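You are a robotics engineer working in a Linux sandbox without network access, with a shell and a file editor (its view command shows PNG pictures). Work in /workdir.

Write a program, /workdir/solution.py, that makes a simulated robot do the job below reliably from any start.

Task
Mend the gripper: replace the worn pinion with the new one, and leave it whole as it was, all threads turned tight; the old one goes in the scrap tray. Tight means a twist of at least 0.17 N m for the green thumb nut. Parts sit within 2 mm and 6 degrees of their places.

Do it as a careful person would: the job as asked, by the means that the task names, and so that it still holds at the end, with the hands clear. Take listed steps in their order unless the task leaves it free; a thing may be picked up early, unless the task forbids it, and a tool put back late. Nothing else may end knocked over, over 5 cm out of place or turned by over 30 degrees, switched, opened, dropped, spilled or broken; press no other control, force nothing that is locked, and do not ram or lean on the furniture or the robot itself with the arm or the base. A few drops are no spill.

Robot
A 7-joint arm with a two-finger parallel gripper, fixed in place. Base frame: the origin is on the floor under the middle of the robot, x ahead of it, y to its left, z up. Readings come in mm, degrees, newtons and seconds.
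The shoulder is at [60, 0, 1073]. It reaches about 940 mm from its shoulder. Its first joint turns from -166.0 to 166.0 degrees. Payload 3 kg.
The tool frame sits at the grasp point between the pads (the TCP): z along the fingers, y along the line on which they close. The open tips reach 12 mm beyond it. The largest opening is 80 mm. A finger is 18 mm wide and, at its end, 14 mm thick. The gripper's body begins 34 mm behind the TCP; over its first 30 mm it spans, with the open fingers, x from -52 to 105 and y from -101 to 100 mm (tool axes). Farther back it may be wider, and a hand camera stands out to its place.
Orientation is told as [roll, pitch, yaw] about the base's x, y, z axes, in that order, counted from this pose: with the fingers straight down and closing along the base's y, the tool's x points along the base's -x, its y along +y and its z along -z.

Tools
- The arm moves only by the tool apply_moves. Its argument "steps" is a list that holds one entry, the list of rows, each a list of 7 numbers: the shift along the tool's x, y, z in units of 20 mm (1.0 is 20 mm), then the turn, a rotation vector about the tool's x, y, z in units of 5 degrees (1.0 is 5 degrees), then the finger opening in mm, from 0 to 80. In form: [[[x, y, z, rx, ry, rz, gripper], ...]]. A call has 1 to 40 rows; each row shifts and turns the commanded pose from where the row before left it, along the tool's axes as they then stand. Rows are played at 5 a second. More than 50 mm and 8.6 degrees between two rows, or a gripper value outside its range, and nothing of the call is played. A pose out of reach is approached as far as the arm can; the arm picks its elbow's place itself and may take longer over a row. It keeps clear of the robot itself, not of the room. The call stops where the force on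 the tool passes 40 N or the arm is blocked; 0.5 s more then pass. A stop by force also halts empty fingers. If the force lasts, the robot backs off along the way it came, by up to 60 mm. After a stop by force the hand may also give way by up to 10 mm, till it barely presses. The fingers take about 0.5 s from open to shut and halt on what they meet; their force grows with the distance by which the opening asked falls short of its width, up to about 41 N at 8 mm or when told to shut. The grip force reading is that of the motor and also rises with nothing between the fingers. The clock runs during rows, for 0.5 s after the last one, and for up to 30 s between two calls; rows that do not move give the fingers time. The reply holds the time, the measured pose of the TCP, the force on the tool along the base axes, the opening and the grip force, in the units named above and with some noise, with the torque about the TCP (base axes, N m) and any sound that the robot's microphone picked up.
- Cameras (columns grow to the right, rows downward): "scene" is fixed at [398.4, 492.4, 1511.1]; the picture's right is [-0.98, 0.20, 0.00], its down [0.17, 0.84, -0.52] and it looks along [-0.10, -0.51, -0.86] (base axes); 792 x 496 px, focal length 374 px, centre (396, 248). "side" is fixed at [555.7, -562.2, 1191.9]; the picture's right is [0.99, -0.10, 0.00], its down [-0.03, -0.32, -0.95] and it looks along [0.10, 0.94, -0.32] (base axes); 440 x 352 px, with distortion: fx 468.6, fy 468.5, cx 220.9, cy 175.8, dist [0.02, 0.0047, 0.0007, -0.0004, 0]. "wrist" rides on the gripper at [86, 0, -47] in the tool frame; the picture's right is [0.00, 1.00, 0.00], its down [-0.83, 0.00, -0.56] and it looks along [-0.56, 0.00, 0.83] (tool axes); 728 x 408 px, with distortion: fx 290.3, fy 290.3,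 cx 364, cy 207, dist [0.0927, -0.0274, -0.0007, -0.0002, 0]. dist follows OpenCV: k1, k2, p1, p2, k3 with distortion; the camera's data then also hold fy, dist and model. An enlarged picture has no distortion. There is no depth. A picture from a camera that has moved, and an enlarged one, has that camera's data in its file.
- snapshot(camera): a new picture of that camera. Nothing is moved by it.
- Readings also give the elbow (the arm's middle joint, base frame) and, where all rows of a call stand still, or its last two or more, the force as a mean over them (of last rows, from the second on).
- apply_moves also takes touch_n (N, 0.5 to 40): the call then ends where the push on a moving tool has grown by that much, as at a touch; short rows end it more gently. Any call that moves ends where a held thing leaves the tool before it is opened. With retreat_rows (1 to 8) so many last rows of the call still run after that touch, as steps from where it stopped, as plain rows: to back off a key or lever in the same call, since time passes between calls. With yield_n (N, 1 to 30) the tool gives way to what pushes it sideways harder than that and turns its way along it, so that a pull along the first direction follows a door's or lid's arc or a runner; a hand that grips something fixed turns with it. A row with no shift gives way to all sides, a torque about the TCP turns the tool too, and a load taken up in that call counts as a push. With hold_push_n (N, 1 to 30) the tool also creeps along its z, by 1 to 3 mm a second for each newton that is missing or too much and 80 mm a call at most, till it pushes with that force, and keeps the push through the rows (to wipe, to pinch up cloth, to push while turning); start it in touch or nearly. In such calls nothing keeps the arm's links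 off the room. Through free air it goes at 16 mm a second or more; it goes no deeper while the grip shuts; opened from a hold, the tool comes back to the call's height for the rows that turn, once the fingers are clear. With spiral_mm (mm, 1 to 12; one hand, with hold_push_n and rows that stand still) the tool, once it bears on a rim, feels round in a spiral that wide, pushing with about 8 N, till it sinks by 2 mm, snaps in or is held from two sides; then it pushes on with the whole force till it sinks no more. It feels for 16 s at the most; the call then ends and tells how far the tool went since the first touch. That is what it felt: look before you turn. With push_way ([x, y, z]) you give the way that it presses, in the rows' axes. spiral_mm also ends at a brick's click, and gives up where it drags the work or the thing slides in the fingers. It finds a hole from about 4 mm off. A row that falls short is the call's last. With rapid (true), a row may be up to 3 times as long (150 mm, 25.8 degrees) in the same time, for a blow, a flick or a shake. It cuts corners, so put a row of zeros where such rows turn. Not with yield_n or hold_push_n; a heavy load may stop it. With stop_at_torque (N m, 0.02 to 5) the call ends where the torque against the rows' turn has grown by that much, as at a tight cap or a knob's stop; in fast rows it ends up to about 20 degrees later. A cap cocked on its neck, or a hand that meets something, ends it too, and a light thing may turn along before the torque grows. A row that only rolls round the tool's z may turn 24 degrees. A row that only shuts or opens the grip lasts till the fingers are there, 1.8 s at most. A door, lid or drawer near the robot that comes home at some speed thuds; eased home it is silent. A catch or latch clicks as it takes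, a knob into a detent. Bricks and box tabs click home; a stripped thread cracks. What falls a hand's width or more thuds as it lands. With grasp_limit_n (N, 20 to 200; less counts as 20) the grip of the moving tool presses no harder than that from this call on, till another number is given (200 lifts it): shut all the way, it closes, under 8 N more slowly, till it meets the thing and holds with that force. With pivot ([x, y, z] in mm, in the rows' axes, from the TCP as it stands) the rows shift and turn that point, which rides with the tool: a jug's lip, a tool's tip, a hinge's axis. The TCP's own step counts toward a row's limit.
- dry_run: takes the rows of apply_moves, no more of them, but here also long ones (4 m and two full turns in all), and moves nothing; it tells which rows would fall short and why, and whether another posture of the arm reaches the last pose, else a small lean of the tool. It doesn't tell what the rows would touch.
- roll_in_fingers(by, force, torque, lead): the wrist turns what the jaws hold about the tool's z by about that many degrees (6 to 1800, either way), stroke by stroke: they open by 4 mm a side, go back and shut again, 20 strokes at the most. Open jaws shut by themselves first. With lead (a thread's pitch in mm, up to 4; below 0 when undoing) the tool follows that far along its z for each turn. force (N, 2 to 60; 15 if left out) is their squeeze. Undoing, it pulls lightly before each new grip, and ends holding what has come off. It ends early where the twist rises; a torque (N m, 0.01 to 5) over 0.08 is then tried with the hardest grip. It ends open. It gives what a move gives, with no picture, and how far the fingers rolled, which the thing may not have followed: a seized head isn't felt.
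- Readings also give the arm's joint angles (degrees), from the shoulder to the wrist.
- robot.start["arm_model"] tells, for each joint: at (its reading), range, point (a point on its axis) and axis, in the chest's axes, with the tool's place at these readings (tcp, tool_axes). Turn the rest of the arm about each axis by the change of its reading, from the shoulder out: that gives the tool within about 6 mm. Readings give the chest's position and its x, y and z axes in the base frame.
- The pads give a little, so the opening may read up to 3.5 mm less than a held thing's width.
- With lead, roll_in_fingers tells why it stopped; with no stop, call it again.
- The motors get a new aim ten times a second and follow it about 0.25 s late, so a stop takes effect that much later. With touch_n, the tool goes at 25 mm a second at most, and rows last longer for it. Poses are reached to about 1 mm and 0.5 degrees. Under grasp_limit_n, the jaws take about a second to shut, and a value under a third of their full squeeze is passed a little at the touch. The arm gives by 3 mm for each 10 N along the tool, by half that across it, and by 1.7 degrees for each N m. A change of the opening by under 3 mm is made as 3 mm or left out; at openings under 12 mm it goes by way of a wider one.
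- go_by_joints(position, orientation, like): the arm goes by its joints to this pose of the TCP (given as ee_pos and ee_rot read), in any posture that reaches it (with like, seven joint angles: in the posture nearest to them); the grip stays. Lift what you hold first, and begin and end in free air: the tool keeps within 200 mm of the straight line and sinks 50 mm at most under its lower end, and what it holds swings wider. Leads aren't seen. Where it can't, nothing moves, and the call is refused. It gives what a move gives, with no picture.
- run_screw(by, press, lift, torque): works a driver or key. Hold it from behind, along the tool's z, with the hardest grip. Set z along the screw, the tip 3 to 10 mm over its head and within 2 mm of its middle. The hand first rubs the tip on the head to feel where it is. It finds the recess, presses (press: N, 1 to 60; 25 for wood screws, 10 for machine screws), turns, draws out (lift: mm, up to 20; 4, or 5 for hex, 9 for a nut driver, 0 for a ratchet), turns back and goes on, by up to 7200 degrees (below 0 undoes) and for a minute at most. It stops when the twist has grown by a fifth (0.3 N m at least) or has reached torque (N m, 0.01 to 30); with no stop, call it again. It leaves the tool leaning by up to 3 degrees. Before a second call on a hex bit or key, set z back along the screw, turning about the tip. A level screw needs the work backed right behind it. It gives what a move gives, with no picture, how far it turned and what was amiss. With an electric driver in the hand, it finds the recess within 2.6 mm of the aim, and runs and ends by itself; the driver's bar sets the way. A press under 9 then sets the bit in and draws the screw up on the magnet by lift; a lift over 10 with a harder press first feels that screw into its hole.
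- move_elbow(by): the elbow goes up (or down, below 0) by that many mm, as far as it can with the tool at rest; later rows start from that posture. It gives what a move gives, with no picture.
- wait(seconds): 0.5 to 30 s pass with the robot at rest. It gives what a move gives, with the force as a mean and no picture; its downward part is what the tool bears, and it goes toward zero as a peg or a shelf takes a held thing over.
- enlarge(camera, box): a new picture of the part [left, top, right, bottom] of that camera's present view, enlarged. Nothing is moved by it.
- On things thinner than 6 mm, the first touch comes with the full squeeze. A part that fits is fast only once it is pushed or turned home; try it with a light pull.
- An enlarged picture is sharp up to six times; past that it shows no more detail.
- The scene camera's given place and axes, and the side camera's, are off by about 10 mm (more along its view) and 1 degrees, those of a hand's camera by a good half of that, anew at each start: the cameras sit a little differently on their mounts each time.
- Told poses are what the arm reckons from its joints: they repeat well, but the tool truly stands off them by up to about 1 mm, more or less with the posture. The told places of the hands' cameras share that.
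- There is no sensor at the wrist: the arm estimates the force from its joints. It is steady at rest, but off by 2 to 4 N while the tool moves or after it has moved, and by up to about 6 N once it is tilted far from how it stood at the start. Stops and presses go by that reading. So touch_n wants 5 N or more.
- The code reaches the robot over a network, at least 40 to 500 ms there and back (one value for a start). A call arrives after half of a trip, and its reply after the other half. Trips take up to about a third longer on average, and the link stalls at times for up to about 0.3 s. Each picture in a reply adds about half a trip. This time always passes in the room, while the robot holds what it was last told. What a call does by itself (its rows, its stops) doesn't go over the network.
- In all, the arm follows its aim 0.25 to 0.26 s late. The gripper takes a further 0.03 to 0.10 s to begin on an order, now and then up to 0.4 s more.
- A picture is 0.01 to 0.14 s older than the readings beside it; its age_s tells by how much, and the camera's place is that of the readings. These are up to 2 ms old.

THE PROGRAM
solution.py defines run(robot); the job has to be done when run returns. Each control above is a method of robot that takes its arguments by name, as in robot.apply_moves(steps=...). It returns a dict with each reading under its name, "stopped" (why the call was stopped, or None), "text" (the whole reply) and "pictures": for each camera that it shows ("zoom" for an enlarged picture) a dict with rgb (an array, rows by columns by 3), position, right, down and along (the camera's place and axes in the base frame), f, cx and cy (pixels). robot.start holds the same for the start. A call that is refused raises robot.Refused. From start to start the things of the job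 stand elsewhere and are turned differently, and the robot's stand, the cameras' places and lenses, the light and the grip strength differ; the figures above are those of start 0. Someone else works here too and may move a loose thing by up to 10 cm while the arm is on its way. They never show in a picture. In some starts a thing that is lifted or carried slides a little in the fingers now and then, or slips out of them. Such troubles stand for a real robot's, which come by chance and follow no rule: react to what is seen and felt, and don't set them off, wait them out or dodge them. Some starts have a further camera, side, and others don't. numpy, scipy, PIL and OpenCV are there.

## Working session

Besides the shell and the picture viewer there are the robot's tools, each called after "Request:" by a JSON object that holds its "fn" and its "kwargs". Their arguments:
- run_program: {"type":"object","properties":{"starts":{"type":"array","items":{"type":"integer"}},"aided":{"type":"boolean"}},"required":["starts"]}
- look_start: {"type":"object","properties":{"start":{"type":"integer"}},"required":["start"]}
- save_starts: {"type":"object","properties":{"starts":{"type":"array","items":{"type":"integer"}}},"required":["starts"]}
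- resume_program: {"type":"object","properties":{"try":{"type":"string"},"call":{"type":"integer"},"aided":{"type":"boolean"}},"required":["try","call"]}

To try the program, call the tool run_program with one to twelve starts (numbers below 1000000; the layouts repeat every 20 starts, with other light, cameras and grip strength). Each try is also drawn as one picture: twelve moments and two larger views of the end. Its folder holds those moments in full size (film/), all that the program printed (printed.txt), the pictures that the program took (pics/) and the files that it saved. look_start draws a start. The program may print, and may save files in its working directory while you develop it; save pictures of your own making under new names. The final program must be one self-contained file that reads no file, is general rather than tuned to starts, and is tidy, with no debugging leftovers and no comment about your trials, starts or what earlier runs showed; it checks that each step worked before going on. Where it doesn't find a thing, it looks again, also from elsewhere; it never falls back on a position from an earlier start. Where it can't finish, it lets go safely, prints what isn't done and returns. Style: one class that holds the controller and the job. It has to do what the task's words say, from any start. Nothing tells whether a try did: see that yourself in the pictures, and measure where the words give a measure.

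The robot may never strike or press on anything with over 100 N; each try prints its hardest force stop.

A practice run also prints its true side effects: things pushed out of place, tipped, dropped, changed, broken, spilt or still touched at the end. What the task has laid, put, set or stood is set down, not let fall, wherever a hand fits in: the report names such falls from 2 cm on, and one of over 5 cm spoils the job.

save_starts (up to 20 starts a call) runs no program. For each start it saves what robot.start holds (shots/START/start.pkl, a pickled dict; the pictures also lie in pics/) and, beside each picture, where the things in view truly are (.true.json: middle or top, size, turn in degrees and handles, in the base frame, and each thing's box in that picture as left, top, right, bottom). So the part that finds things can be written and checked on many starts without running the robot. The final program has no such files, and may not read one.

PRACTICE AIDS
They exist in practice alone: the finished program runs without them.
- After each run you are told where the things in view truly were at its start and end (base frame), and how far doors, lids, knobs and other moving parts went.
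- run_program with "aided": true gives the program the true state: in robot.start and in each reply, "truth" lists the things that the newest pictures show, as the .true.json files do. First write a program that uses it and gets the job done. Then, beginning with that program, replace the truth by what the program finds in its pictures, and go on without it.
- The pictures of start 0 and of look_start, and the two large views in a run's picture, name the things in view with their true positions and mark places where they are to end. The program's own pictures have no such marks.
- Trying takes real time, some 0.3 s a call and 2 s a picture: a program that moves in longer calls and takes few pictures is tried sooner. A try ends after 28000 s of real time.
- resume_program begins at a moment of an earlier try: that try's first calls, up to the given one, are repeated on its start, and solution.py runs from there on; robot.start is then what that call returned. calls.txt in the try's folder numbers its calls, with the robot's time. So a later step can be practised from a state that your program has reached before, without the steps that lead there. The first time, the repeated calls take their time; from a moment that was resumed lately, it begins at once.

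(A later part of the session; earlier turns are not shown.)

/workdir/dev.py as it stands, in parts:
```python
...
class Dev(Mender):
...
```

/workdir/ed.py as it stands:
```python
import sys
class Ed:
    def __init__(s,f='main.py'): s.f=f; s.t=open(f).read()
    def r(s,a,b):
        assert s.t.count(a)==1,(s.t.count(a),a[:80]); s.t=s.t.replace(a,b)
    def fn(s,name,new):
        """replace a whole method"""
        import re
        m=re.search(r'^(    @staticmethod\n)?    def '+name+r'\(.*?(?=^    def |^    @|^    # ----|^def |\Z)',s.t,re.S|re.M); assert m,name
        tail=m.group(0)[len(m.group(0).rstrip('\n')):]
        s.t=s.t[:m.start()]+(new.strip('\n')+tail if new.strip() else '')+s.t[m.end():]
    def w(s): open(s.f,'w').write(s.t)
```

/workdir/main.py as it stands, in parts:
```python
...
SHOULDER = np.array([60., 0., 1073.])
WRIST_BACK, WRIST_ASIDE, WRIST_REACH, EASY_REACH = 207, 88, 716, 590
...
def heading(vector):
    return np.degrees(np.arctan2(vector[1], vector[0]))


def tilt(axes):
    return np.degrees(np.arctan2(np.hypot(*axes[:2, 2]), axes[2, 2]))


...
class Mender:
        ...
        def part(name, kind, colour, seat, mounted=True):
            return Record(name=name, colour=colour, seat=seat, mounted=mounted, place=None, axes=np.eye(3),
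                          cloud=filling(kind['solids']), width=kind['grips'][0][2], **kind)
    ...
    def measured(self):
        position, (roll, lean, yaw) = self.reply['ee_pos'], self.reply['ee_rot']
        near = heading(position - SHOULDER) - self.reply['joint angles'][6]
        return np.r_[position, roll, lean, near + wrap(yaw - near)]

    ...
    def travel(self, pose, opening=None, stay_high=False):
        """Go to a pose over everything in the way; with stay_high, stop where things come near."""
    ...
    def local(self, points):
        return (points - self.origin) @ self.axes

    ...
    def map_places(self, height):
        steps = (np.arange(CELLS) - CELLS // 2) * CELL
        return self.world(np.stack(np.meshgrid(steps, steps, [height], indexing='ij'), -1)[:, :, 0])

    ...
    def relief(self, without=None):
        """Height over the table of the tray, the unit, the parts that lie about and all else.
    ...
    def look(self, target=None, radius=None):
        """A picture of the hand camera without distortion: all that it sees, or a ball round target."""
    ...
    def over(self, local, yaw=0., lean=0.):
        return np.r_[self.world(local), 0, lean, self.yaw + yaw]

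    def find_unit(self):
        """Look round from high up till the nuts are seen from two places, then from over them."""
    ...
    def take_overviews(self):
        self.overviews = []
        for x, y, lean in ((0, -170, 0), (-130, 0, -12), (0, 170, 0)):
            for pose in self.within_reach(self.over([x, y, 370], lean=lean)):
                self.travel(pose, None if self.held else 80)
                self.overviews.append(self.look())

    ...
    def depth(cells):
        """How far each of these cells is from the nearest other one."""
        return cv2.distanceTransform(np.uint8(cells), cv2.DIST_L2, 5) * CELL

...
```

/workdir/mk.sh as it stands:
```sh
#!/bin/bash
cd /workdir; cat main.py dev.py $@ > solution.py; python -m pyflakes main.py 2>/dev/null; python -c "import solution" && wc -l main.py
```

```bash
cd /workdir; for s in 54 55 60; do echo "--- $s"; grep -n "candidates\|SHAPE\|TROUBLE\|match inspect\|== fit\|survey ->" runs/021_start$s/log.txt | cut -c1-210 | head -22; done
```

```text
--- 54
42:== candidates new pinion
43:   candidates -> []
192:== fit new pinion
209:== candidates new pinion
210:   candidates -> []
233:   SHAPE new pinion views [179, 181, 183, 185, 187] from[121.0 18.4 6.8] at[123.3 19.4 15.0] tilt 159 x[0.88 -0.44 0.20] score 0.09 true pinion err[251.0 -24.7 4.4] tilt0 cpu 10
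234:   SHAPE new pinion views [179, 181, 183, 185, 187] from[121.0 18.4 6.8] at[119.9 33.9 15.4] tilt 157 x[0.93 0.35 -0.07] score 0.09 true pinion err[247.6 -10.2 4.8] tilt0 cpu 10
235:   SHAPE new pinion views [179, 181, 183, 185, 187] from[121.0 18.4 6.8] at[123.5 22.0 13.8] tilt 165 x[1.00 -0.01 -0.01] score 0.09 true pinion err[251.2 -22.1 3.2] tilt0 cpu 8
236:   SHAPE new pinion views [179, 181, 183, 185, 187] from[121.0 18.4 6.8] at[120.6 34.2 14.3] tilt 166 x[0.53 -0.81 -0.25] score 0.10 true pinion err[248.3 -9.9 3.7] tilt0 cpu 11
237:   SHAPE new pinion views [179, 181, 183, 185, 187] from[121.0 18.4 6.8] at[124.1 19.6 13.8] tilt 166 x[0.51 -0.83 0.22] score 0.09 true pinion err[251.9 -24.5 3.2] tilt0 cpu 10
238:   survey -> False
239:   survey -> False
246:== candidates new pinion
247:   candidates -> ['96 128 11', '-8 -366 11', '182 -260 11']
264:   SHAPE new pinion views [195, 198, 201, 205, 208] from[112.2 132.0 4.0] at[107.3 123.0 12.2] tilt 6 x[-0.40 -0.91 0.09] score 0.08 true pinion err[235.0 78.9 1.6] tilt0 cpu 17
265:   SHAPE new pinion views [195, 198, 201, 205, 208] from[112.2 132.0 4.0] at[108.1 121.8 11.8] tilt 3 x[-0.60 -0.80 0.03] score 0.08 true pinion err[235.8 77.6 1.2] tilt0 cpu 10
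266:   SHAPE new pinion views [195, 198, 201, 205, 208] from[112.2 132.0 4.0] at[107.2 122.3 12.3] tilt 6 x[0.99 -0.13 -0.09] score 0.08 true pinion err[234.9 78.2 1.7] tilt0 cpu 9
267:   SHAPE new pinion views [195, 198, 201, 205, 208] from[112.2 132.0 4.0] at[108.1 122.7 12.2] tilt 5 x[0.90 0.43 -0.09] score 0.09 true pinion err[235.8 78.6 1.6] tilt0 cpu 11
268:   SHAPE new pinion views [195, 198, 201, 205, 208] from[112.2 132.0 4.0] at[107.9 122.5 12.7] tilt 7 x[-0.65 -0.75 0.08] score 0.08 true pinion err[235.6 78.4 2.1] tilt0 cpu 9
269:   survey -> False
283:   SHAPE new pinion views [212, 214, 216, 218, 220] from[-12.0 -366.0 12.7] at[-7.0 -371.8 13.9] tilt 168 x[-0.58 -0.80 -0.17] score 0.08 true worn pinion err[-25.6 -154.9 -0.7] tilt0 cpu 8
284:   SHAPE new pinion views [212, 214, 216, 218, 220] from[-12.0 -366.0 12.7] at[-6.7 -371.8 13.7] tilt 167 x[0.96 -0.27 -0.10] score 0.08 true worn pinion err[-25.3 -154.9 -0.9] tilt0 cpu 10
--- 55
38:== candidates new pinion
39:   candidates -> []
188:== fit new pinion
205:== candidates new pinion
206:   candidates -> []
229:   SHAPE new pinion views [175, 177, 179, 181, 183] from[147.3 -0.2 109.3] at[161.9 0.2 97.3] tilt 58 x[0.60 -0.08 0.79] score 0.09 true worn pinion err[53.7 37.2 82.6] tilt0 cpu 72
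230:   SHAPE new pinion views [175, 177, 179, 181, 183] from[147.3 -0.2 109.3] at[163.4 -0.0 97.3] tilt 111 x[0.29 0.21 0.93] score 0.10 true worn pinion err[55.2 36.9 82.6] tilt0 cpu 56
231:   SHAPE new pinion views [175, 177, 179, 181, 183] from[147.3 -0.2 109.3] at[160.7 -3.8 97.4] tilt 60 x[-0.45 -0.86 0.25] score 0.09 true worn pinion err[52.5 33.2 82.7] tilt0 cpu 43
232:   SHAPE new pinion views [175, 177, 179, 181, 183] from[147.3 -0.2 109.3] at[162.9 -0.2 97.4] tilt 112 x[-0.04 -0.55 -0.83] score 0.09 true worn pinion err[54.7 36.8 82.7] tilt0 cpu 46
233:   SHAPE new pinion views [175, 177, 179, 181, 183] from[147.3 -0.2 109.3] at[161.0 -3.5 97.3] tilt 60 x[0.44 -0.23 0.87] score 0.09 true worn pinion err[52.8 33.5 82.6] tilt0 cpu 58
234:   survey -> False
235:   survey -> False
242:== candidates new pinion
243:   candidates -> ['176 -112 11', '-8 -368 11']
256:   SHAPE new pinion views [191, 194, 196, 198, 200] from[174.0 -114.0 15.6] at[178.9 -102.3 21.4] tilt 58 x[0.78 -0.54 0.31] score 0.07 true worn pinion err[70.7 -65.3 6.7] tilt0 cpu 13
257:   SHAPE new pinion views [191, 194, 196, 198, 200] from[174.0 -114.0 15.6] at[179.7 -102.9 19.5] tilt 74 x[0.86 0.48 0.18] score 0.07 true worn pinion err[71.6 -66.0 4.8] tilt0 cpu 36
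258:   SHAPE new pinion views [191, 194, 196, 198, 200] from[174.0 -114.0 15.6] at[178.1 -101.2 23.4] tilt 61 x[0.72 -0.27 0.64] score 0.07 true worn pinion err[69.9 -64.2 8.7] tilt0 cpu 9
259:   SHAPE new pinion views [191, 194, 196, 198, 200] from[174.0 -114.0 15.6] at[178.2 -101.7 22.7] tilt 60 x[0.11 -0.70 -0.71] score 0.07 true worn pinion err[70.0 -64.7 8.0] tilt0 cpu 24
260:   SHAPE new pinion views [191, 194, 196, 198, 200] from[174.0 -114.0 15.6] at[178.7 -101.8 23.3] tilt 64 x[0.68 -0.73 -0.06] score 0.08 true worn pinion err[70.5 -64.8 8.6] tilt0 cpu 16
261:   survey -> False
276:   SHAPE new pinion views [204, 207, 209, 211, 213] from[-8.0 -368.0 6.9] at[-7.0 -373.1 13.1] tilt 162 x[0.43 -0.87 -0.25] score 0.06 true worn pinion err[-115.2 -336.2 -1.6] tilt0 cpu 14
277:   SHAPE new pinion views [204, 207, 209, 211, 213] from[-8.0 -368.0 6.9] at[-7.1 -374.3 13.1] tilt 170 x[-0.65 -0.74 -0.17] score 0.07 true worn pinion err[-115.3 -337.4 -1.6] tilt0 cpu 11
--- 60
38:== candidates new pinion
39:   candidates -> []
192:== fit new pinion
211:== candidates new pinion
212:   candidates -> []
235:   SHAPE new pinion views [181, 183, 185, 187, 189] from[-48.0 -0.1 91.7] at[-31.3 0.1 79.8] tilt 117 x[0.44 0.22 -0.87] score 0.13 true pinion err[105.0 -33.2 69.1] tilt0 cpu 37
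236:   SHAPE new pinion views [181, 183, 185, 187, 189] from[-48.0 -0.1 91.7] at[-31.2 -0.0 79.8] tilt 117 x[0.44 -0.24 -0.86] score 0.14 true pinion err[105.1 -33.3 69.1] tilt0 cpu 29
237:   SHAPE new pinion views [181, 183, 185, 187, 189] from[-48.0 -0.1 91.7] at[-31.6 0.5 79.9] tilt 117 x[-0.36 -0.57 0.74] score 0.14 true pinion err[104.7 -32.8 69.2] tilt0 cpu 30
238:   SHAPE new pinion views [181, 183, 185, 187, 189] from[-48.0 -0.1 91.7] at[-31.6 0.5 79.8] tilt 118 x[0.19 -0.92 -0.34] score 0.14 true pinion err[104.7 -32.8 69.1] tilt0 cpu 20
239:   SHAPE new pinion views [181, 183, 185, 187, 189] from[-48.0 -0.1 91.7] at[-31.3 0.2 79.8] tilt 118 x[0.46 0.23 -0.86] score 0.14 true pinion err[105.0 -33.1 69.1] tilt0 cpu 22
240:   survey -> False
241:   survey -> False
248:== candidates new pinion
249:   candidates -> ['162 -138 11', '-126 32 11']
260:   SHAPE new pinion views [198, 200, 202, 204] from[151.9 -136.0 18.5] at[150.7 -123.6 30.3] tilt 158 x[0.15 -0.93 0.32] score 0.09 true worn pinion err[131.2 89.0 15.6] tilt0 cpu 6
261:   SHAPE new pinion views [198, 200, 202, 204] from[151.9 -136.0 18.5] at[150.6 -126.5 30.2] tilt 143 x[-0.30 -0.77 0.56] score 0.08 true worn pinion err[131.1 86.1 15.5] tilt0 cpu 9
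262:   SHAPE new pinion views [198, 200, 202, 204] from[151.9 -136.0 18.5] at[150.5 -127.0 30.1] tilt 141 x[0.68 0.61 -0.41] score 0.09 true worn pinion err[131.0 85.5 15.4] tilt0 cpu 9
263:   SHAPE new pinion views [198, 200, 202, 204] from[151.9 -136.0 18.5] at[150.9 -126.6 29.9] tilt 142 x[0.92 0.30 -0.23] score 0.09 true worn pinion err[131.4 86.0 15.2] tilt0 cpu 7
264:   SHAPE new pinion views [198, 200, 202, 204] from[151.9 -136.0 18.5] at[150.7 -127.2 29.3] tilt 140 x[0.88 -0.31 0.35] score 0.09 true worn pinion err[131.2 85.4 14.6] tilt0 cpu 9
265:   survey -> False
284:   SHAPE new pinion views [208, 211, 215, 217, 221] from[-126.0 32.0 4.0] at[-128.5 36.8 12.9] tilt 119 x[0.04 -0.51 -0.86] score 0.00 true pinion err[7.8 3.5 2.2] tilt0 cpu 20
285:   SHAPE new pinion views [208, 211, 215, 217, 221] from[-126.0 32.0 4.0] at[-127.2 35.4 12.7] tilt 120 x[0.96 0.25 -0.10] score 0.00 true pinion err[9.2 2.1 2.0] tilt0 cpu 20
```

```bash
cd /workdir; s=53; grep -n "candidates\|SHAPE\|TROUBLE\|match inspect\|match pick\|== fit\|survey ->\|GRASP\|PUT" runs/021_start$s/log.txt | cut -c1-210 | head -50
```

```text
38:== candidates new pinion
39:   candidates -> ['-54 86 11']
79:   PUT near nut [-67.9 -131.6 15.4] [0.0 0.0 122.5] tilt 0
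121:   PUT far nut [-3.9 155.8 14.6] [0.0 0.0 -7.5] tilt 1
139:   PUT bridge [-36.0 252.6 39.5] [0.0 0.0 132.5] tilt 0
157:   PUT collar [-68.0 156.0 12.6] [0.0 0.0 -7.5] tilt 0
178:   PUT worn pinion [22.2 -223.9 30.5] [0.0 0.0 72.5] tilt 0
188:== fit new pinion
202:   match inspect v160 at[-50.06 87.16 22.00] d[3.94 1.16 0.00] yaw -15.1 score 0.60 col 0.89 err[0.5 0.5 0.2] tilt0 yawerr 0.0
203:   GRASP new pinion [-53.1 89.3 26.3] [0.0 -22.0 9.4] grip -5,16 open 30 straight False cost 52 cpu 1.3
212:   PUT new pinion [-86.5 45.6 26.5] [0.0 -22.0 12.5] tilt 0
223:   match inspect v176 at[-82.37 43.70 22.00] d[0.53 0.00 0.00] yaw -11.5 score 0.54 col 0.90 err[-0.0 0.2 0.2] tilt0 yawerr -0.3
224:   GRASP new pinion [-85.6 45.6 26.3] [0.0 -22.0 14.9] grip -5,16 open 30 straight False cost 53 cpu 2.6
232:   PUT new pinion [-86.9 45.9 26.2] [0.0 -22.0 12.5] tilt 0
243:   match inspect v191 at[-83.18 43.46 22.00] d[0.10 -0.10 0.00] yaw -13.8 score 0.55 col 0.90 err[0.6 -0.1 0.2] tilt0 yawerr 0.4
244:   GRASP new pinion [-86.4 45.3 26.3] [0.0 -22.0 14.8] grip -5,16 open 30 straight False cost 53 cpu 2.7
252:   PUT new pinion [-87.0 45.9 25.9] [0.0 -22.0 12.5] tilt 0
263:   match inspect v206 at[-83.75 43.16 22.00] d[-0.33 -0.00 0.00] yaw -15.9 score 0.55 col 0.90 err[-0.0 -0.4 0.2] tilt0 yawerr 0.2
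264:   GRASP new pinion [-86.6 45.6 26.3] [0.0 -22.0 4.8] grip -5,16 open 30 straight False cost 52 cpu 1.9
272:   PUT new pinion [-86.2 45.4 26.2] [0.0 -22.0 12.5] tilt 0
283:   match inspect v221 at[-81.98 43.61 22.00] d[0.53 -0.20 0.00] yaw -8.1 score 0.56 col 0.90 err[0.3 0.1 0.2] tilt0 yawerr 0.1
284:   GRASP new pinion [-85.3 46.4 26.0] [0.0 -26.0 4.9] grip -5,16 open 30 straight False cost 54 cpu 3.1
292:   PUT new pinion [-87.0 46.7 26.7] [0.0 -26.0 2.5] tilt 0
303:   match inspect v236 at[-83.56 44.06 22.00] d[-0.30 0.63 0.00] yaw -10.5 score 0.56 col 0.89 err[0.2 0.5 0.2] tilt0 yawerr -0.4
304:   GRASP new pinion [-86.8 45.9 26.3] [0.0 -22.0 14.9] grip -5,16 open 30 straight False cost 53 cpu 2.8
312:   PUT new pinion [-86.7 45.7 26.1] [0.0 -22.0 12.5] tilt 0
323:   match inspect v251 at[-82.69 43.21 22.00] d[-0.27 -0.00 0.00] yaw -12.3 score 0.53 col 0.89 err[0.3 0.4 0.2] tilt0 yawerr -0.2
324:   GRASP new pinion [-85.9 45.1 26.3] [0.0 -22.0 14.8] grip -5,16 open 30 straight False cost 53 cpu 3.1
332:   PUT new pinion [-86.4 45.5 26.4] [0.0 -22.0 12.5] tilt 0
343:   match inspect v266 at[-82.62 42.98 22.00] d[0.36 -0.36 0.00] yaw -14.6 score 0.56 col 0.90 err[0.4 0.2 0.2] tilt0 yawerr -0.4
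344:   GRASP new pinion [-85.9 44.9 26.3] [0.0 -22.0 14.8] grip -5,16 open 30 straight False cost 53 cpu 2.1
352:   PUT new pinion [-86.6 45.7 26.1] [0.0 -22.0 12.5] tilt 0
363:   match inspect v281 at[-82.28 43.55 22.00] d[0.66 -0.13 0.00] yaw -16.9 score 0.57 col 0.90 err[0.0 0.0 0.2] tilt0 yawerr 0.3
364:   GRASP new pinion [-85.5 45.4 26.3] [0.0 -22.0 14.9] grip -5,16 open 30 straight False cost 53 cpu 1.6
372:   PUT new pinion [-86.7 45.7 26.6] [0.0 -22.0 12.5] tilt 0
383:   match inspect v296 at[-83.50 43.44 22.00] d[-0.46 0.20 0.00] yaw -19.1 score 0.55 col 0.90 err[0.2 -0.1 0.2] tilt0 yawerr 0.0
384:   GRASP new pinion [-86.7 45.3 26.3] [0.0 -22.0 14.8] grip -5,16 open 30 straight False cost 53 cpu 1.9
392:   PUT new pinion [-86.4 45.6 26.0] [0.0 -22.0 12.5] tilt 0
403:   match inspect v311 at[-83.02 44.22 22.00] d[0.07 0.33 0.00] yaw -21.5 score 0.54 col 0.89 err[0.0 -0.0 0.2] tilt0 yawerr -0.4
404:   GRASP new pinion [-85.9 46.6 26.3] [0.0 -22.0 4.9] grip -5,16 open 30 straight False cost 52 cpu 1.5
412:   PUT new pinion [-86.2 45.4 26.1] [0.0 -22.0 12.5] tilt 0
423:   match inspect v326 at[-82.23 43.92 22.00] d[0.17 -0.03 0.00] yaw -13.2 score 0.56 col 0.90 err[0.1 0.4 0.2] tilt0 yawerr -0.1
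424:   GRASP new pinion [-85.5 45.8 26.3] [0.0 -22.0 14.9] grip -5,16 open 30 straight False cost 53 cpu 1.4
432:   PUT new pinion [-86.4 45.5 26.6] [0.0 -22.0 12.5] tilt 0
439:TROUBLE fit new pinion it could not be taken
443:== fit new pinion
458:   match inspect v346 at[-82.77 44.15 22.00] d[0.20 0.27 0.00] yaw -15.1 score 0.56 col 0.85 err[0.3 -0.1 0.2] tilt0 yawerr 0.0
459:   GRASP new pinion [-86.0 46.0 26.3] [0.0 -22.0 14.9] grip -5,16 open 30 straight False cost 57 cpu 2.1
468:   PUT new pinion [-86.7 45.8 26.3] [0.0 -22.0 12.5] tilt 0
479:   match inspect v362 at[-82.96 43.93 22.00] d[-0.27 0.13 0.00] yaw -17.5 score 0.55 col 0.90 err[0.1 -0.3 0.2] tilt0 yawerr -0.4
```

```bash
cd /workdir; python - <<'EOF'
import cv2,glob,re,numpy as np
rows=[]
for s in (53,54,55,60):
    run=f'runs/021_start{s}'; ov=[int(x) for x in re.findall(r'#(\d+) look take_overviews',open(run+'/log.txt').read())][:3]
    mp=sorted(glob.glob(run+'/map*.png'))[0]
    rows.append(np.hstack([cv2.resize(cv2.imread(f'{run}/v{n:03d}.jpg'),(500,280)) for n in ov]+[cv2.resize(cv2.imread(mp),(280,280))]))
cv2.imwrite('v/a.jpg',np.vstack(rows))
EOF
```

```text
(no output)
```

View /workdir/v/a.jpg

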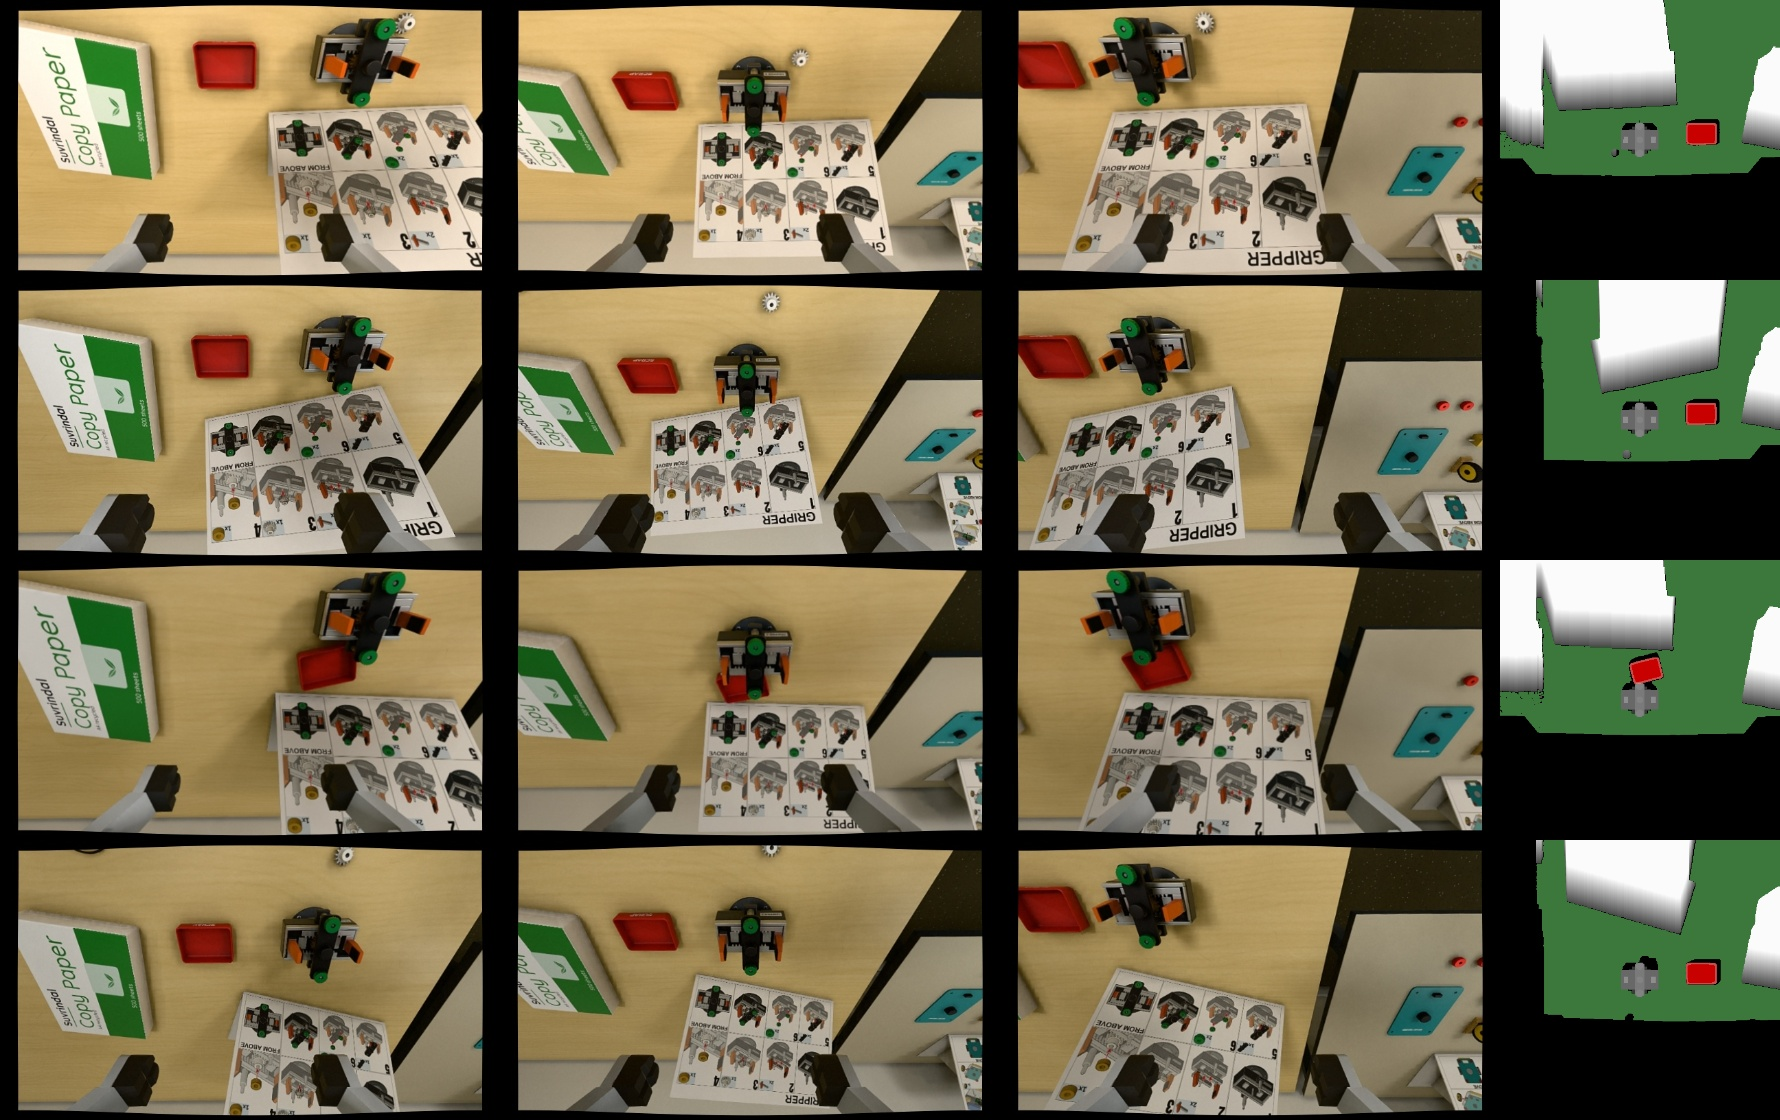

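```bash
cd /workdir; python - <<'EOF'
from ed import Ed
e=Ed()
e.r("(-130, 0, -12)","(-130, 0, 12)")
e.r("for seed in range(5):","for seed in range(6 if part is self.bridge else 3):")
e.r("""            room = self.depth(self.free & ~self.tray & (self.relief() == 0))[::8, ::8]
            places, roomy = self.map_places(0)[::8, ::8], room > part.radius + 20
            if tilt(part.hand_axes) > 179:
                costs = np.linalg.norm(places - self.pose[:3], axis=-1) - 4 * np.minimum(room - part.radius, 50)
            else:
                costs = abs(np.linalg.norm(places - SHOULDER, axis=-1) - EASY_REACH) - 2 * np.minimum(room, 130)
""","""            room = self.depth(self.free & ~self.tray & (self.relief() == 0))[::8, ::8] - part.radius
            places, roomy = self.map_places(0)[::8, ::8], room > 20
            if tilt(part.hand_axes) > 179:
                costs = np.linalg.norm(places - self.pose[:3], axis=-1) - 4 * np.minimum(room, 50)
            else:
                costs = abs(np.linalg.norm(places - SHOULDER, axis=-1) - EASY_REACH) - 4 * np.minimum(room, 80)
""")
e.w()
EOF
cat > jt.py <<'EOF'
import re,sys,glob,numpy as np
for run in sorted(glob.glob(sys.argv[1])):
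    J=np.array([[float(x) for x in g.split()] for g in re.findall(r'J\[(.*?)\]',open(run+'/log.txt').read())])
    print(run[5:],'first',J[0].astype(int),'min',J.min(0).astype(int),'max',J.max(0).astype(int),'last',J[-1].astype(int))
EOF
python jt.py 'runs/021_*'; grep -o "^#[0-9]* [0-9]*s [a-z_<]* \[[^]]*\] \[[^]]*\]\|J\[.*\]" runs/021_start51/log.txt | paste - - | awk 'NR<40 || NR%12==0' | cut -c1-150
```

```text
021_start36 first [ 70 -23   1 134   0  70  71] min [  10  -30  -58   71  -21   -3 -184] max [119  56  22 144  42  70  80] last [ 39  10  -9 113   2  57 -16]
021_start37 first [ 59  -6   1 116   0  70  60] min [   7  -28  -40   39  -31   32 -180] max [ 66  80  30 139  38  91  91] last [ 25  41   7  66  -5  74 -13]
021_start50 first [ 38 -14   2 125   0  69  39] min [  -7  -28  -32   38  -41   24 -172] max [ 56  83  38 139  28  86  89] last [ 20  30  11  84  -6  67 -13]
021_start51 first [ 22 -20   1 131   0  69  22] min [ -46  -29  -48   62  -23   12 -181] max [ 47  62  26 140  38  75  79] last [-18  12  -6 110   2  58 -25]
021_start52 first [ 76 -11   1 121   0  69  77] min [   8  -30  -47   41  -30   23 -181] max [ 80  72  31 139  42  79  84] last [36 26  1 90  0 64 -8]
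021_start53 first [  0 -20  -1 130   0  69  -1] min [  -8  -28  -35   49  -46   -8 -167] max [ 76  72  44 139  23  84  92] last [ 68  11 -34 114   8  57  17]
021_start54 first [-13 -32  -1 140   0  71 -13] min [-156  -81   -8   37  -58   33 -194] max [ 36  72 145 140  65  90  94] last [-124  -56  128   55   41   84  -79]
021_start55 first [ -5 -16  -1 127   0  69  -6] min [-144  -80   -5   48  -59   20 -206] max [ 37  70 146 142  74  88 104] last [-106  -49  119   78   42   77 -201]
021_start58 first [ 54 -20   1 130   0  69  54] min [ -13  -29  -41   60  -63   13 -176] max [ 72  64  47 142  33  75  90] last [ 18  19  16 102  -6  60 -10]
021_start59 first [ 26 -20   1 130   0  69  27] min [   1  -28  -20   38  -40   31 -171] max [ 54  78  42 139  17  85  91] last [31 36 10 75 -6 70 -5]
021_start60 first [ 24 -12   1 122   0  69  24] min [ -44  -28  -26   34  -74   27 -179] max [ 45  84  72 139  24  94  99] last [ -21   54   70   80  -50   80 -156]
021_start61 first [  8 -41  -3 147  -2  74   6] min [ -67  -41  -14   78  -62   14 -168] max [ 37  69  81 156  29  74 107] last [-34  10  61 120 -11  56 -13]
#1 2s find_unit<mend [470.7 169.5 1133.2] [0.0 0.0 -0.1]	J[22 -20 1 131 0 69 22]
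#2 3s find_unit<mend [457.4 164.3 1132.7] [-0.2 -7.7 22.5]	J[25 -27 -2 139 -1 61 1]
#4 5s find_unit<mend [376.9 290.1 1132.8] [-0.2 -8.1 42.6]	J[35 -28 6 140 3 60 -3]
#6 8s find_unit<mend [489.5 17.9 1132.7] [0.1 -7.9 2.6]	J[14 -28 -10 139 -6 61 4]
#8 11s find_unit<mend [258.9 381.1 1133.5] [-0.1 -8.1 62.4]	J[47 -28 14 139 8 61 -6]
#10 15s find_unit<mend [469.8 -130.6 1131.9] [0.0 -7.9 -17.6]	J[2 -29 -18 139 -10 61 8]
#12 18s travel<take_overviews [-0.3 -170.0 368.2] [0.2 0.2 -0.2]	J[-12 28 -33 82 15 75 -45]
#14 20s travel<take_overviews [-129.8 0.3 369.3] [0.2 -11.9 -0.4]	J[0 -20 -30 137 -5 50 -26]
#16 23s travel<take_overviews [0.5 170.3 369.3] [0.1 0.0 -0.2]	J[10 0 -17 116 0 64 -8]
#18 25s travel<calibrate [10.4 79.8 229.1] [0.1 0.0 0.9]	J[3 15 -20 119 7 47 -22]
#20 27s travel<calibrate [9.3 -80.5 229.1] [0.2 0.0 0.8]	J[-9 26 -24 104 13 53 -39]
#22 29s travel<calibrate [0.1 0.3 184.4] [0.0 0.0 0.9]	J[-3 23 -22 116 12 43 -33]
#24 31s travel<calibrate [10.6 -17.1 194.4] [0.1 0.1 -59.1]	J[4 26 -31 112 18 47 22]
#26 35s travel<calibrate [22.9 19.1 270.0] [0.2 0.0 40.8]	J[-6 17 -16 110 6 54 -66]
#28 38s travel<calibrate [-70.0 29.9 215.0] [0.1 0.2 90.9]	J[-12 8 -13 132 2 41 -117]
#30 40s travel<calibrate [70.3 29.7 214.7] [0.0 0.0 90.8]	J[-8 27 -12 102 7 51 -114]
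#32 42s travel<calibrate [-9.2 4.9 215.3] [-0.1 0.2 150.5]	J[-20 17 -4 118 2 45 -176]
#34 45s travel<calibrate [0.1 20.1 179.4] [0.0 -0.2 90.7]	J[-10 21 -13 118 7 41 -118]
#36 47s travel<calibrate [-0.2 0.1 156.8] [-0.1 -0.1 90.0]	J[-12 24 -12 118 8 39 -120]
#37 53s feel<calibrate [0.3 0.2 123.2] [-0.1 -0.1 90.0]	J[-12 28 -11 117 9 36 -120]
#38 54s calibrate<mend [0.0 -0.6 151.7] [-0.1 -0.1 90.0]	J[-12 24 -12 118 8 39 -119]
#39 61s travel<jaw_places [9.9 -0.2 184.8] [0.2 0.1 0.0]	J[3 25 -28 115 16 45 -34]
#41 65s travel<reach_in [-48.5 0.1 150.6] [0.1 0.1 -119.9]	J[23 28 -48 126 33 40 71]
#42 66s travel<reach_in [-48.5 -0.3 141.1] [0.1 0.1 -119.8]	J[22 29 -47 125 34 39 70]
#43 68s feel<reach_in [-47.9 -0.3 116.9] [0.1 0.1 -119.8]	J[20 32 -44 125 38 37 68]
#44 69s feel<reach_in [-47.8 -0.0 111.2] [0.1 0.1 -119.8]	J[19 32 -43 125 38 37 68]
#45 73s spin<unscrew [-47.8 0.2 111.9] [0.3 0.1 158.2]	J[-33 24 7 127 -6 30 -180]
#46 74s unscrew<remove [-47.8 0.2 111.9] [0.2 0.0 158.4]	J[-33 24 7 127 -6 30 -180]
#47 77s spin<unscrew [-47.7 -0.8 112.6] [0.0 0.1 -120.3]	J[19 33 -44 124 38 37 68]
#48 81s spin<unscrew [-48.0 0.2 113.0] [-0.3 0.1 158.4]	J[-33 23 7 127 -4 30 -181]
#49 82s unscrew<remove [-48.1 0.3 112.7] [0.0 -0.1 158.1]	J[-32 23 6 127 -5 30 -180]
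#50 86s spin<unscrew [-47.9 -0.2 112.7] [0.0 0.0 -120.2]	J[19 32 -44 125 38 37 69]
#51 89s spin<unscrew [-48.0 0.3 113.5] [0.1 0.1 158.4]	J[-33 23 7 127 -6 30 -180]
#52 90s unscrew<remove [-48.0 0.4 113.5] [0.1 0.1 158.4]	J[-33 23 7 127 -6 30 -180]
#53 94s spin<unscrew [-48.1 -0.1 113.5] [-0.1 -0.1 -120.2]	J[20 32 -44 125 38 37 69]
#54 98s spin<unscrew [-48.0 0.3 114.0] [0.1 0.0 158.2]	J[-34 23 8 127 -6 30 -180]
#55 99s unscrew<remove [-48.0 0.3 114.0] [0.1 0.0 158.1]	J[-34 23 7 127 -6 30 -180]
#56 102s spin<unscrew [-48.0 -0.4 114.6] [0.1 0.1 -120.4]	J[18 32 -43 125 37 37 70]
#57 106s spin<unscrew [-47.9 0.3 115.2] [0.0 0.0 158.5]	J[-34 23 8 127 -6 30 -180]
#66 126s unscrew<remove [-47.8 0.4 117.0] [0.2 0.1 158.5]	J[-32 23 6 127 -5 30 -180]
#79 157s travel<reach_in [47.8 -0.2 149.3] [0.0 0.0 -116.0]	J[6 35 -31 106 24 46 79]
#91 186s spin<unscrew [48.3 -0.1 112.5] [-0.1 0.3 -116.3]	J[4 38 -27 106 26 42 78]
#103 217s feel<unscrew [48.0 0.0 116.0] [-0.2 0.3 162.0]	J[-45 37 24 106 -22 41 -170]
#116 241s travel<reach_in [92.8 -115.7 149.7] [0.2 -0.1 146.6]	J[-45 48 21 80 -19 56 -166]
#129 262s grip<release [60.0 171.6 40.1] [0.0 -0.2 96.4]	J[-21 41 14 112 -18 30 -91]
#142 284s feel<put_down [-83.9 -116.6 13.4] [0.2 0.2 56.0]	J[-42 40 4 116 -7 24 -89]
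#155 306s travel<put_down [22.0 -223.6 60.9] [0.0 0.1 26.5]	J[-38 55 -1 78 1 48 -66]
#170 330s feel<pick [-12.6 -123.5 25.3] [0.2 -0.1 45.6]	J[-38 46 4 102 -5 32 -77]
#186 356s travel<look_down [-37.0 -97.0 149.0] [0.2 -0.1 22.0]	J[-34 26 0 114 -0 40 -56]
#201 377s feel<thread_on [0.2 -0.1 93.3] [-0.1 0.0 90.1]	J[-37 32 13 117 -13 33 -105]
#217 402s thread_on<fit [0.3 -0.8 143.9] [0.3 0.1 90.0]	J[-37 26 13 117 -10 38 -107]
#232 426s grip<take [-67.9 139.3 13.9] [0.0 -0.1 -12.1]	J[-12 32 -0 136 1 12 -0]
#245 456s screw_on<fit [-47.5 0.1 115.0] [0.1 0.1 -119.8]	J[9 28 -34 126 28 34 75]
#257 485s screw_on<fit [-48.0 -0.1 112.6] [0.1 -0.1 -119.9]	J[10 28 -34 126 28 34 75]
#269 513s screw_on<fit [-48.1 -0.2 110.1] [0.0 0.1 -119.9]	J[9 28 -33 126 28 33 75]
#281 531s tighten<screw_on [-48.1 0.2 110.3] [0.0 0.0 128.3]	J[-39 24 12 127 -10 30 -147]
#295 551s feel<pick [92.9 -115.9 13.7] [-0.2 -0.1 -9.0]	J[-24 60 -7 76 8 44 -24]
#309 582s grip<screw_on [47.9 0.9 115.1] [-0.1 -0.1 -116.2]	J[4 38 -28 106 25 42 78]
#321 612s grip<screw_on [48.2 -0.4 112.8] [0.1 0.1 -115.9]	J[4 39 -28 106 26 42 77]
#333 640s grip<screw_on [47.5 0.6 110.8] [0.0 0.1 -116.2]	J[4 39 -28 106 26 42 78]
#345 659s tighten<screw_on [48.1 0.1 110.3] [0.0 -0.1 137.1]	J[-40 36 19 106 -17 40 -148]
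```

```bash
cd /workdir; python - <<'EOF'
from ed import Ed
e=Ed()
e.r("""    # ---- Reach and clearance
""","""    def square_arm(self):
        \"\"\"Swing the elbow back over the line from shoulder to hand, if it has wandered off. Needs free air.\"\"\"
        joints, outward = self.reply['joint angles'], heading(self.pose[:3] - SHOULDER)
        if abs(joints[2]) > 40:
            self.reply = self.robot.go_by_joints(position=self.pose[:3].tolist(), orientation=self.pose[3:].tolist(),
                                                 like=[outward, 0, 0, 120, 0, 60, outward - self.pose[5]])
            self.pose, self.doubt = self.measured(), 1.

    # ---- Reach and clearance
""")
e.r("""                self.overviews.append(self.look())
""","""                self.overviews.append(self.look())
                self.square_arm()
""")
e.w()
EOF
cat > x4.py <<'EOF'


def run(robot):
    m = Dev(robot); m.find_unit(); J = lambda: np.round(m.reply['joint angles']).astype(int).tolist()
    m.look = lambda *a: None
    cure = m.square_arm; m.square_arm = lambda: None
    def loop():
        m.take_overviews()
        for yaw in (0, -80, 90, 170, 0): m.travel(m.over([0, 0, 200], yaw))
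    for k in range(7):
        try: loop()
        except RuntimeError as x: print(x); break
        print('drift', J())
        if abs(J()[2]) > 110: break
    def cure2():
        a = J(); t = m.reply['t']; cure()
        if a != J(): print('cured', a, J(), m.reply['t'] - t, m.reply['stopped'], m.local(m.pose[:3]).round(), m.pose[3:].round())
    m.square_arm = cure2
    for k in range(4): loop(); print('kept', J())
EOF
./mk.sh x4.py
```

```text
1269 main.py
```

Request:
{"fn": "run_program", "kwargs": {"starts": [55,51,61,57], "aided": true}}

```text
start 55: the program ran to its end; ended at 311 s after 100 calls; force stops 0; side effects: none; picture: runs/022_start55/film.png
truly, at the start (base frame, mm): gripper jaw middle [575.0, 291.0, 811.0], turned -45.0 degrees; gripper jaw middle [549.0, 296.0, 811.0], turned 135.0 degrees; pinion middle [455.0, 175.0, 731.0], turned 8.0 degrees; gripper bridge middle [562.0, 293.0, 810.0], turned -45.0 degrees; green thumb nut middle [528.0, 260.0, 822.0], turned -45.0 degrees; green thumb nut middle [596.0, 327.0, 822.0], turned -45.0 degrees; worn pinion middle [562.0, 293.0, 789.0], turned -45.0 degrees; scrap top [651.0, 350.0, 724.0], turned 149.0 degrees; USB cable connector middle [629.0, -124.0, 723.0], turned -135.0 degrees; USB cable connector middle [704.0, -116.0, 723.0], turned 45.0 degrees; USB cable middle [707.0, -127.0, 722.0]
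truly, at the end (base frame, mm): gripper jaw middle [575.0, 291.0, 811.0], turned -45.0 degrees; gripper jaw middle [549.0, 296.0, 811.0], turned 135.0 degrees; pinion middle [455.0, 175.0, 731.0], turned 8.0 degrees; gripper bridge middle [562.0, 293.0, 810.0], turned -45.0 degrees; green thumb nut middle [528.0, 260.0, 822.0], turned -45.0 degrees; green thumb nut middle [596.0, 327.0, 822.0], turned -45.0 degrees; worn pinion middle [562.0, 293.0, 789.0], turned -45.0 degrees; scrap top [651.0, 350.0, 724.0], turned 149.0 degrees; scrap tray middle [651.0, 350.0, 734.0], turned 149.0 degrees; gripper leaflet middle [698.0, 549.0, 853.0], turned -48.0 degrees
drift [14, 22, 16, 117, -8, 42, -9]
drift [12, 22, 19, 117, -11, 43, -8]
drift [9, 22, 22, 117, -12, 43, -7]
drift [7, 23, 24, 117, -13, 43, -6]
drift [2, 24, 29, 117, -16, 43, -4]
drift [1, 24, 31, 117, -17, 43, -3]
drift [-2, 25, 34, 116, -20, 44, -2]
cured [1, 8, 48, 112, -6, 64, 6] [44, 5, 3, 112, 0, 63, 2] 2.4000000000000057 None [  0. 170. 370.] [ 0.  0. 45.]
kept [34, 21, -4, 117, 2, 42, -16]
kept [32, 21, -2, 117, 1, 42, -15]
kept [29, 21, 2, 117, -1, 42, -14]
kept [25, 21, 6, 117, -3, 42, -12]

start 51: the program ran to its end; ended at 306 s after 105 calls; force stops 0; side effects: none; picture: runs/022_start51/film.png
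truly, at the start (base frame, mm): gripper jaw middle [613.0, -251.0, 811.0], turned -90.0 degrees; gripper jaw middle [597.0, -229.0, 811.0], turned 90.0 degrees; pinion middle [592.0, -364.0, 731.0], turned -17.0 degrees; brass collar middle [605.0, -240.0, 804.0], turned -90.0 degrees; gripper bridge middle [605.0, -240.0, 810.0], turned -90.0 degrees; green thumb nut middle [557.0, -240.0, 822.0], turned -90.0 degrees; green thumb nut middle [653.0, -240.0, 822.0], turned -90.0 degrees; worn pinion middle [605.0, -240.0, 789.0], turned -90.0 degrees; scrap top [625.0, -460.0, 724.0], turned -90.0 degrees
truly, at the end (base frame, mm): gripper jaw middle [613.0, -251.0, 811.0], turned -90.0 degrees; gripper jaw middle [597.0, -229.0, 811.0], turned 90.0 degrees; pinion middle [592.0, -364.0, 731.0], turned -17.0 degrees; brass collar middle [605.0, -240.0, 804.0], turned -90.0 degrees; gripper bridge middle [605.0, -240.0, 810.0], turned -90.0 degrees; green thumb nut middle [557.0, -240.0, 822.0], turned -90.0 degrees; green thumb nut middle [653.0, -240.0, 822.0], turned -90.0 degrees; worn pinion middle [605.0, -240.0, 789.0], turned -90.0 degrees; scrap top [625.0, -460.0, 724.0], turned -90.0 degrees; scrap tray middle [625.0, -460.0, 734.0], turned -90.0 degrees; gripper leaflet middle [874.0, -165.0, 853.0], turned -89.0 degrees
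drift [0, 22, -26, 116, 13, 45, -34]
drift [-3, 22, -22, 116, 12, 45, -33]
drift [-4, 21, -21, 116, 11, 45, -32]
drift [-6, 21, -19, 116, 10, 45, -32]
drift [-9, 20, -16, 116, 8, 44, -30]
drift [-12, 20, -12, 116, 6, 44, -29]
drift [-14, 20, -10, 116, 5, 44, -28]
kept [-17, 20, -8, 116, 4, 44, -28]
kept [-19, 20, -6, 116, 3, 44, -28]
kept [-19, 20, -5, 116, 3, 44, -27]
kept [-21, 20, -3, 116, 2, 44, -26]

start 61: the program ran to its end; ended at 300 s after 100 calls; force stops 0; side effects: none; picture: runs/022_start61/film.png
truly, at the start (base frame, mm): gripper jaw middle [575.0, 221.0, 811.0], turned -45.0 degrees; gripper jaw middle [549.0, 225.0, 811.0], turned 135.0 degrees; pinion middle [436.0, 186.0, 731.0], turned 126.0 degrees; brass collar middle [562.0, 223.0, 804.0], turned -45.0 degrees; gripper bridge middle [562.0, 223.0, 810.0], turned -45.0 degrees; green thumb nut middle [528.0, 189.0, 822.0], turned -45.0 degrees; green thumb nut middle [596.0, 257.0, 822.0], turned -45.0 degrees; worn pinion middle [562.0, 223.0, 789.0], turned -45.0 degrees; scrap top [513.0, 98.0, 724.0], turned 95.0 degrees; scrap tray middle [513.0, 98.0, 734.0], turned 95.0 degrees; USB cable connector middle [629.0, -195.0, 723.0], turned -135.0 degrees
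truly, at the end (base frame, mm): gripper jaw middle [575.0, 221.0, 811.0], turned -45.0 degrees; gripper jaw middle [549.0, 225.0, 811.0], turned 135.0 degrees; pinion middle [436.0, 186.0, 731.0], turned 126.0 degrees; brass collar middle [562.0, 223.0, 804.0], turned -45.0 degrees; gripper bridge middle [562.0, 223.0, 810.0], turned -45.0 degrees; green thumb nut middle [528.0, 189.0, 822.0], turned -45.0 degrees; green thumb nut middle [596.0, 257.0, 822.0], turned -45.0 degrees; worn pinion middle [562.0, 223.0, 789.0], turned -45.0 degrees; scrap top [513.0, 98.0, 724.0], turned 95.0 degrees; scrap tray middle [513.0, 98.0, 734.0], turned 95.0 degrees; gripper leaflet middle [873.0, 372.0, 853.0], turned -54.0 degrees
drift [17, 13, 6, 126, -2, 41, -20]
drift [15, 13, 9, 125, -3, 42, -19]
drift [13, 13, 11, 126, -4, 41, -19]
drift [10, 14, 14, 125, -5, 42, -18]
drift [8, 14, 15, 126, -5, 41, -18]
drift [7, 14, 16, 125, -6, 42, -18]
drift [4, 14, 19, 125, -7, 42, -17]
kept [1, 14, 23, 125, -8, 42, -16]
kept [-2, 14, 25, 126, -9, 42, -15]
kept [-5, 15, 29, 125, -10, 42, -15]
cured [-2, -8, 42, 122, 6, 64, -8] [40, -6, 1, 122, 0, 64, -4] 2.1000000000000227 None [ -0. 170. 370.] [ 0.  0. 45.]
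kept [29, 13, -5, 126, 2, 41, -24]

start 57: the program ran to its end; ended at 332 s after 103 calls; force stops 0; side effects: none; picture: runs/022_start57/film.png
truly, at the start (base frame, mm): gripper jaw middle [717.0, 362.0, 811.0], turned -45.0 degrees; gripper jaw middle [690.0, 366.0, 811.0], turned 135.0 degrees; pinion middle [698.0, 218.0, 731.0], turned -86.0 degrees; gripper bridge middle [704.0, 364.0, 810.0], turned -45.0 degrees; green thumb nut middle [670.0, 330.0, 822.0], turned -45.0 degrees; green thumb nut middle [738.0, 398.0, 822.0], turned -45.0 degrees; worn pinion middle [704.0, 364.0, 789.0], turned -45.0 degrees; scrap top [873.0, 223.0, 724.0], turned -45.0 degrees; USB cable connector middle [770.0, -53.0, 723.0], turned -135.0 degrees
truly, at the end (base frame, mm): gripper jaw middle [717.0, 362.0, 811.0], turned -45.0 degrees; gripper jaw middle [690.0, 366.0, 811.0], turned 135.0 degrees; pinion middle [698.0, 218.0, 731.0], turned -86.0 degrees; gripper bridge middle [704.0, 364.0, 810.0], turned -45.0 degrees; green thumb nut middle [670.0, 330.0, 822.0], turned -45.0 degrees; green thumb nut middle [738.0, 398.0, 822.0], turned -45.0 degrees; worn pinion middle [704.0, 364.0, 789.0], turned -45.0 degrees; scrap top [873.0, 223.0, 724.0], turned -45.0 degrees; scrap tray middle [873.0, 223.0, 734.0], turned -45.0 degrees; gripper leaflet middle [931.0, 512.0, 853.0], turned -64.0 degrees
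drift [30, 43, -1, 77, 1, 59, -16]
drift [29, 44, 0, 77, 0, 60, -16]
drift [27, 44, 3, 77, -2, 59, -14]
drift [26, 44, 4, 77, -3, 59, -14]
drift [25, 44, 6, 77, -5, 60, -13]
drift [24, 44, 7, 77, -6, 60, -13]
drift [23, 44, 9, 77, -7, 60, -12]
kept [22, 44, 10, 77, -8, 60, -12]
kept [22, 44, 10, 77, -8, 60, -12]
kept [20, 44, 12, 77, -10, 60, -11]
kept [18, 45, 15, 77, -12, 60, -10]
```

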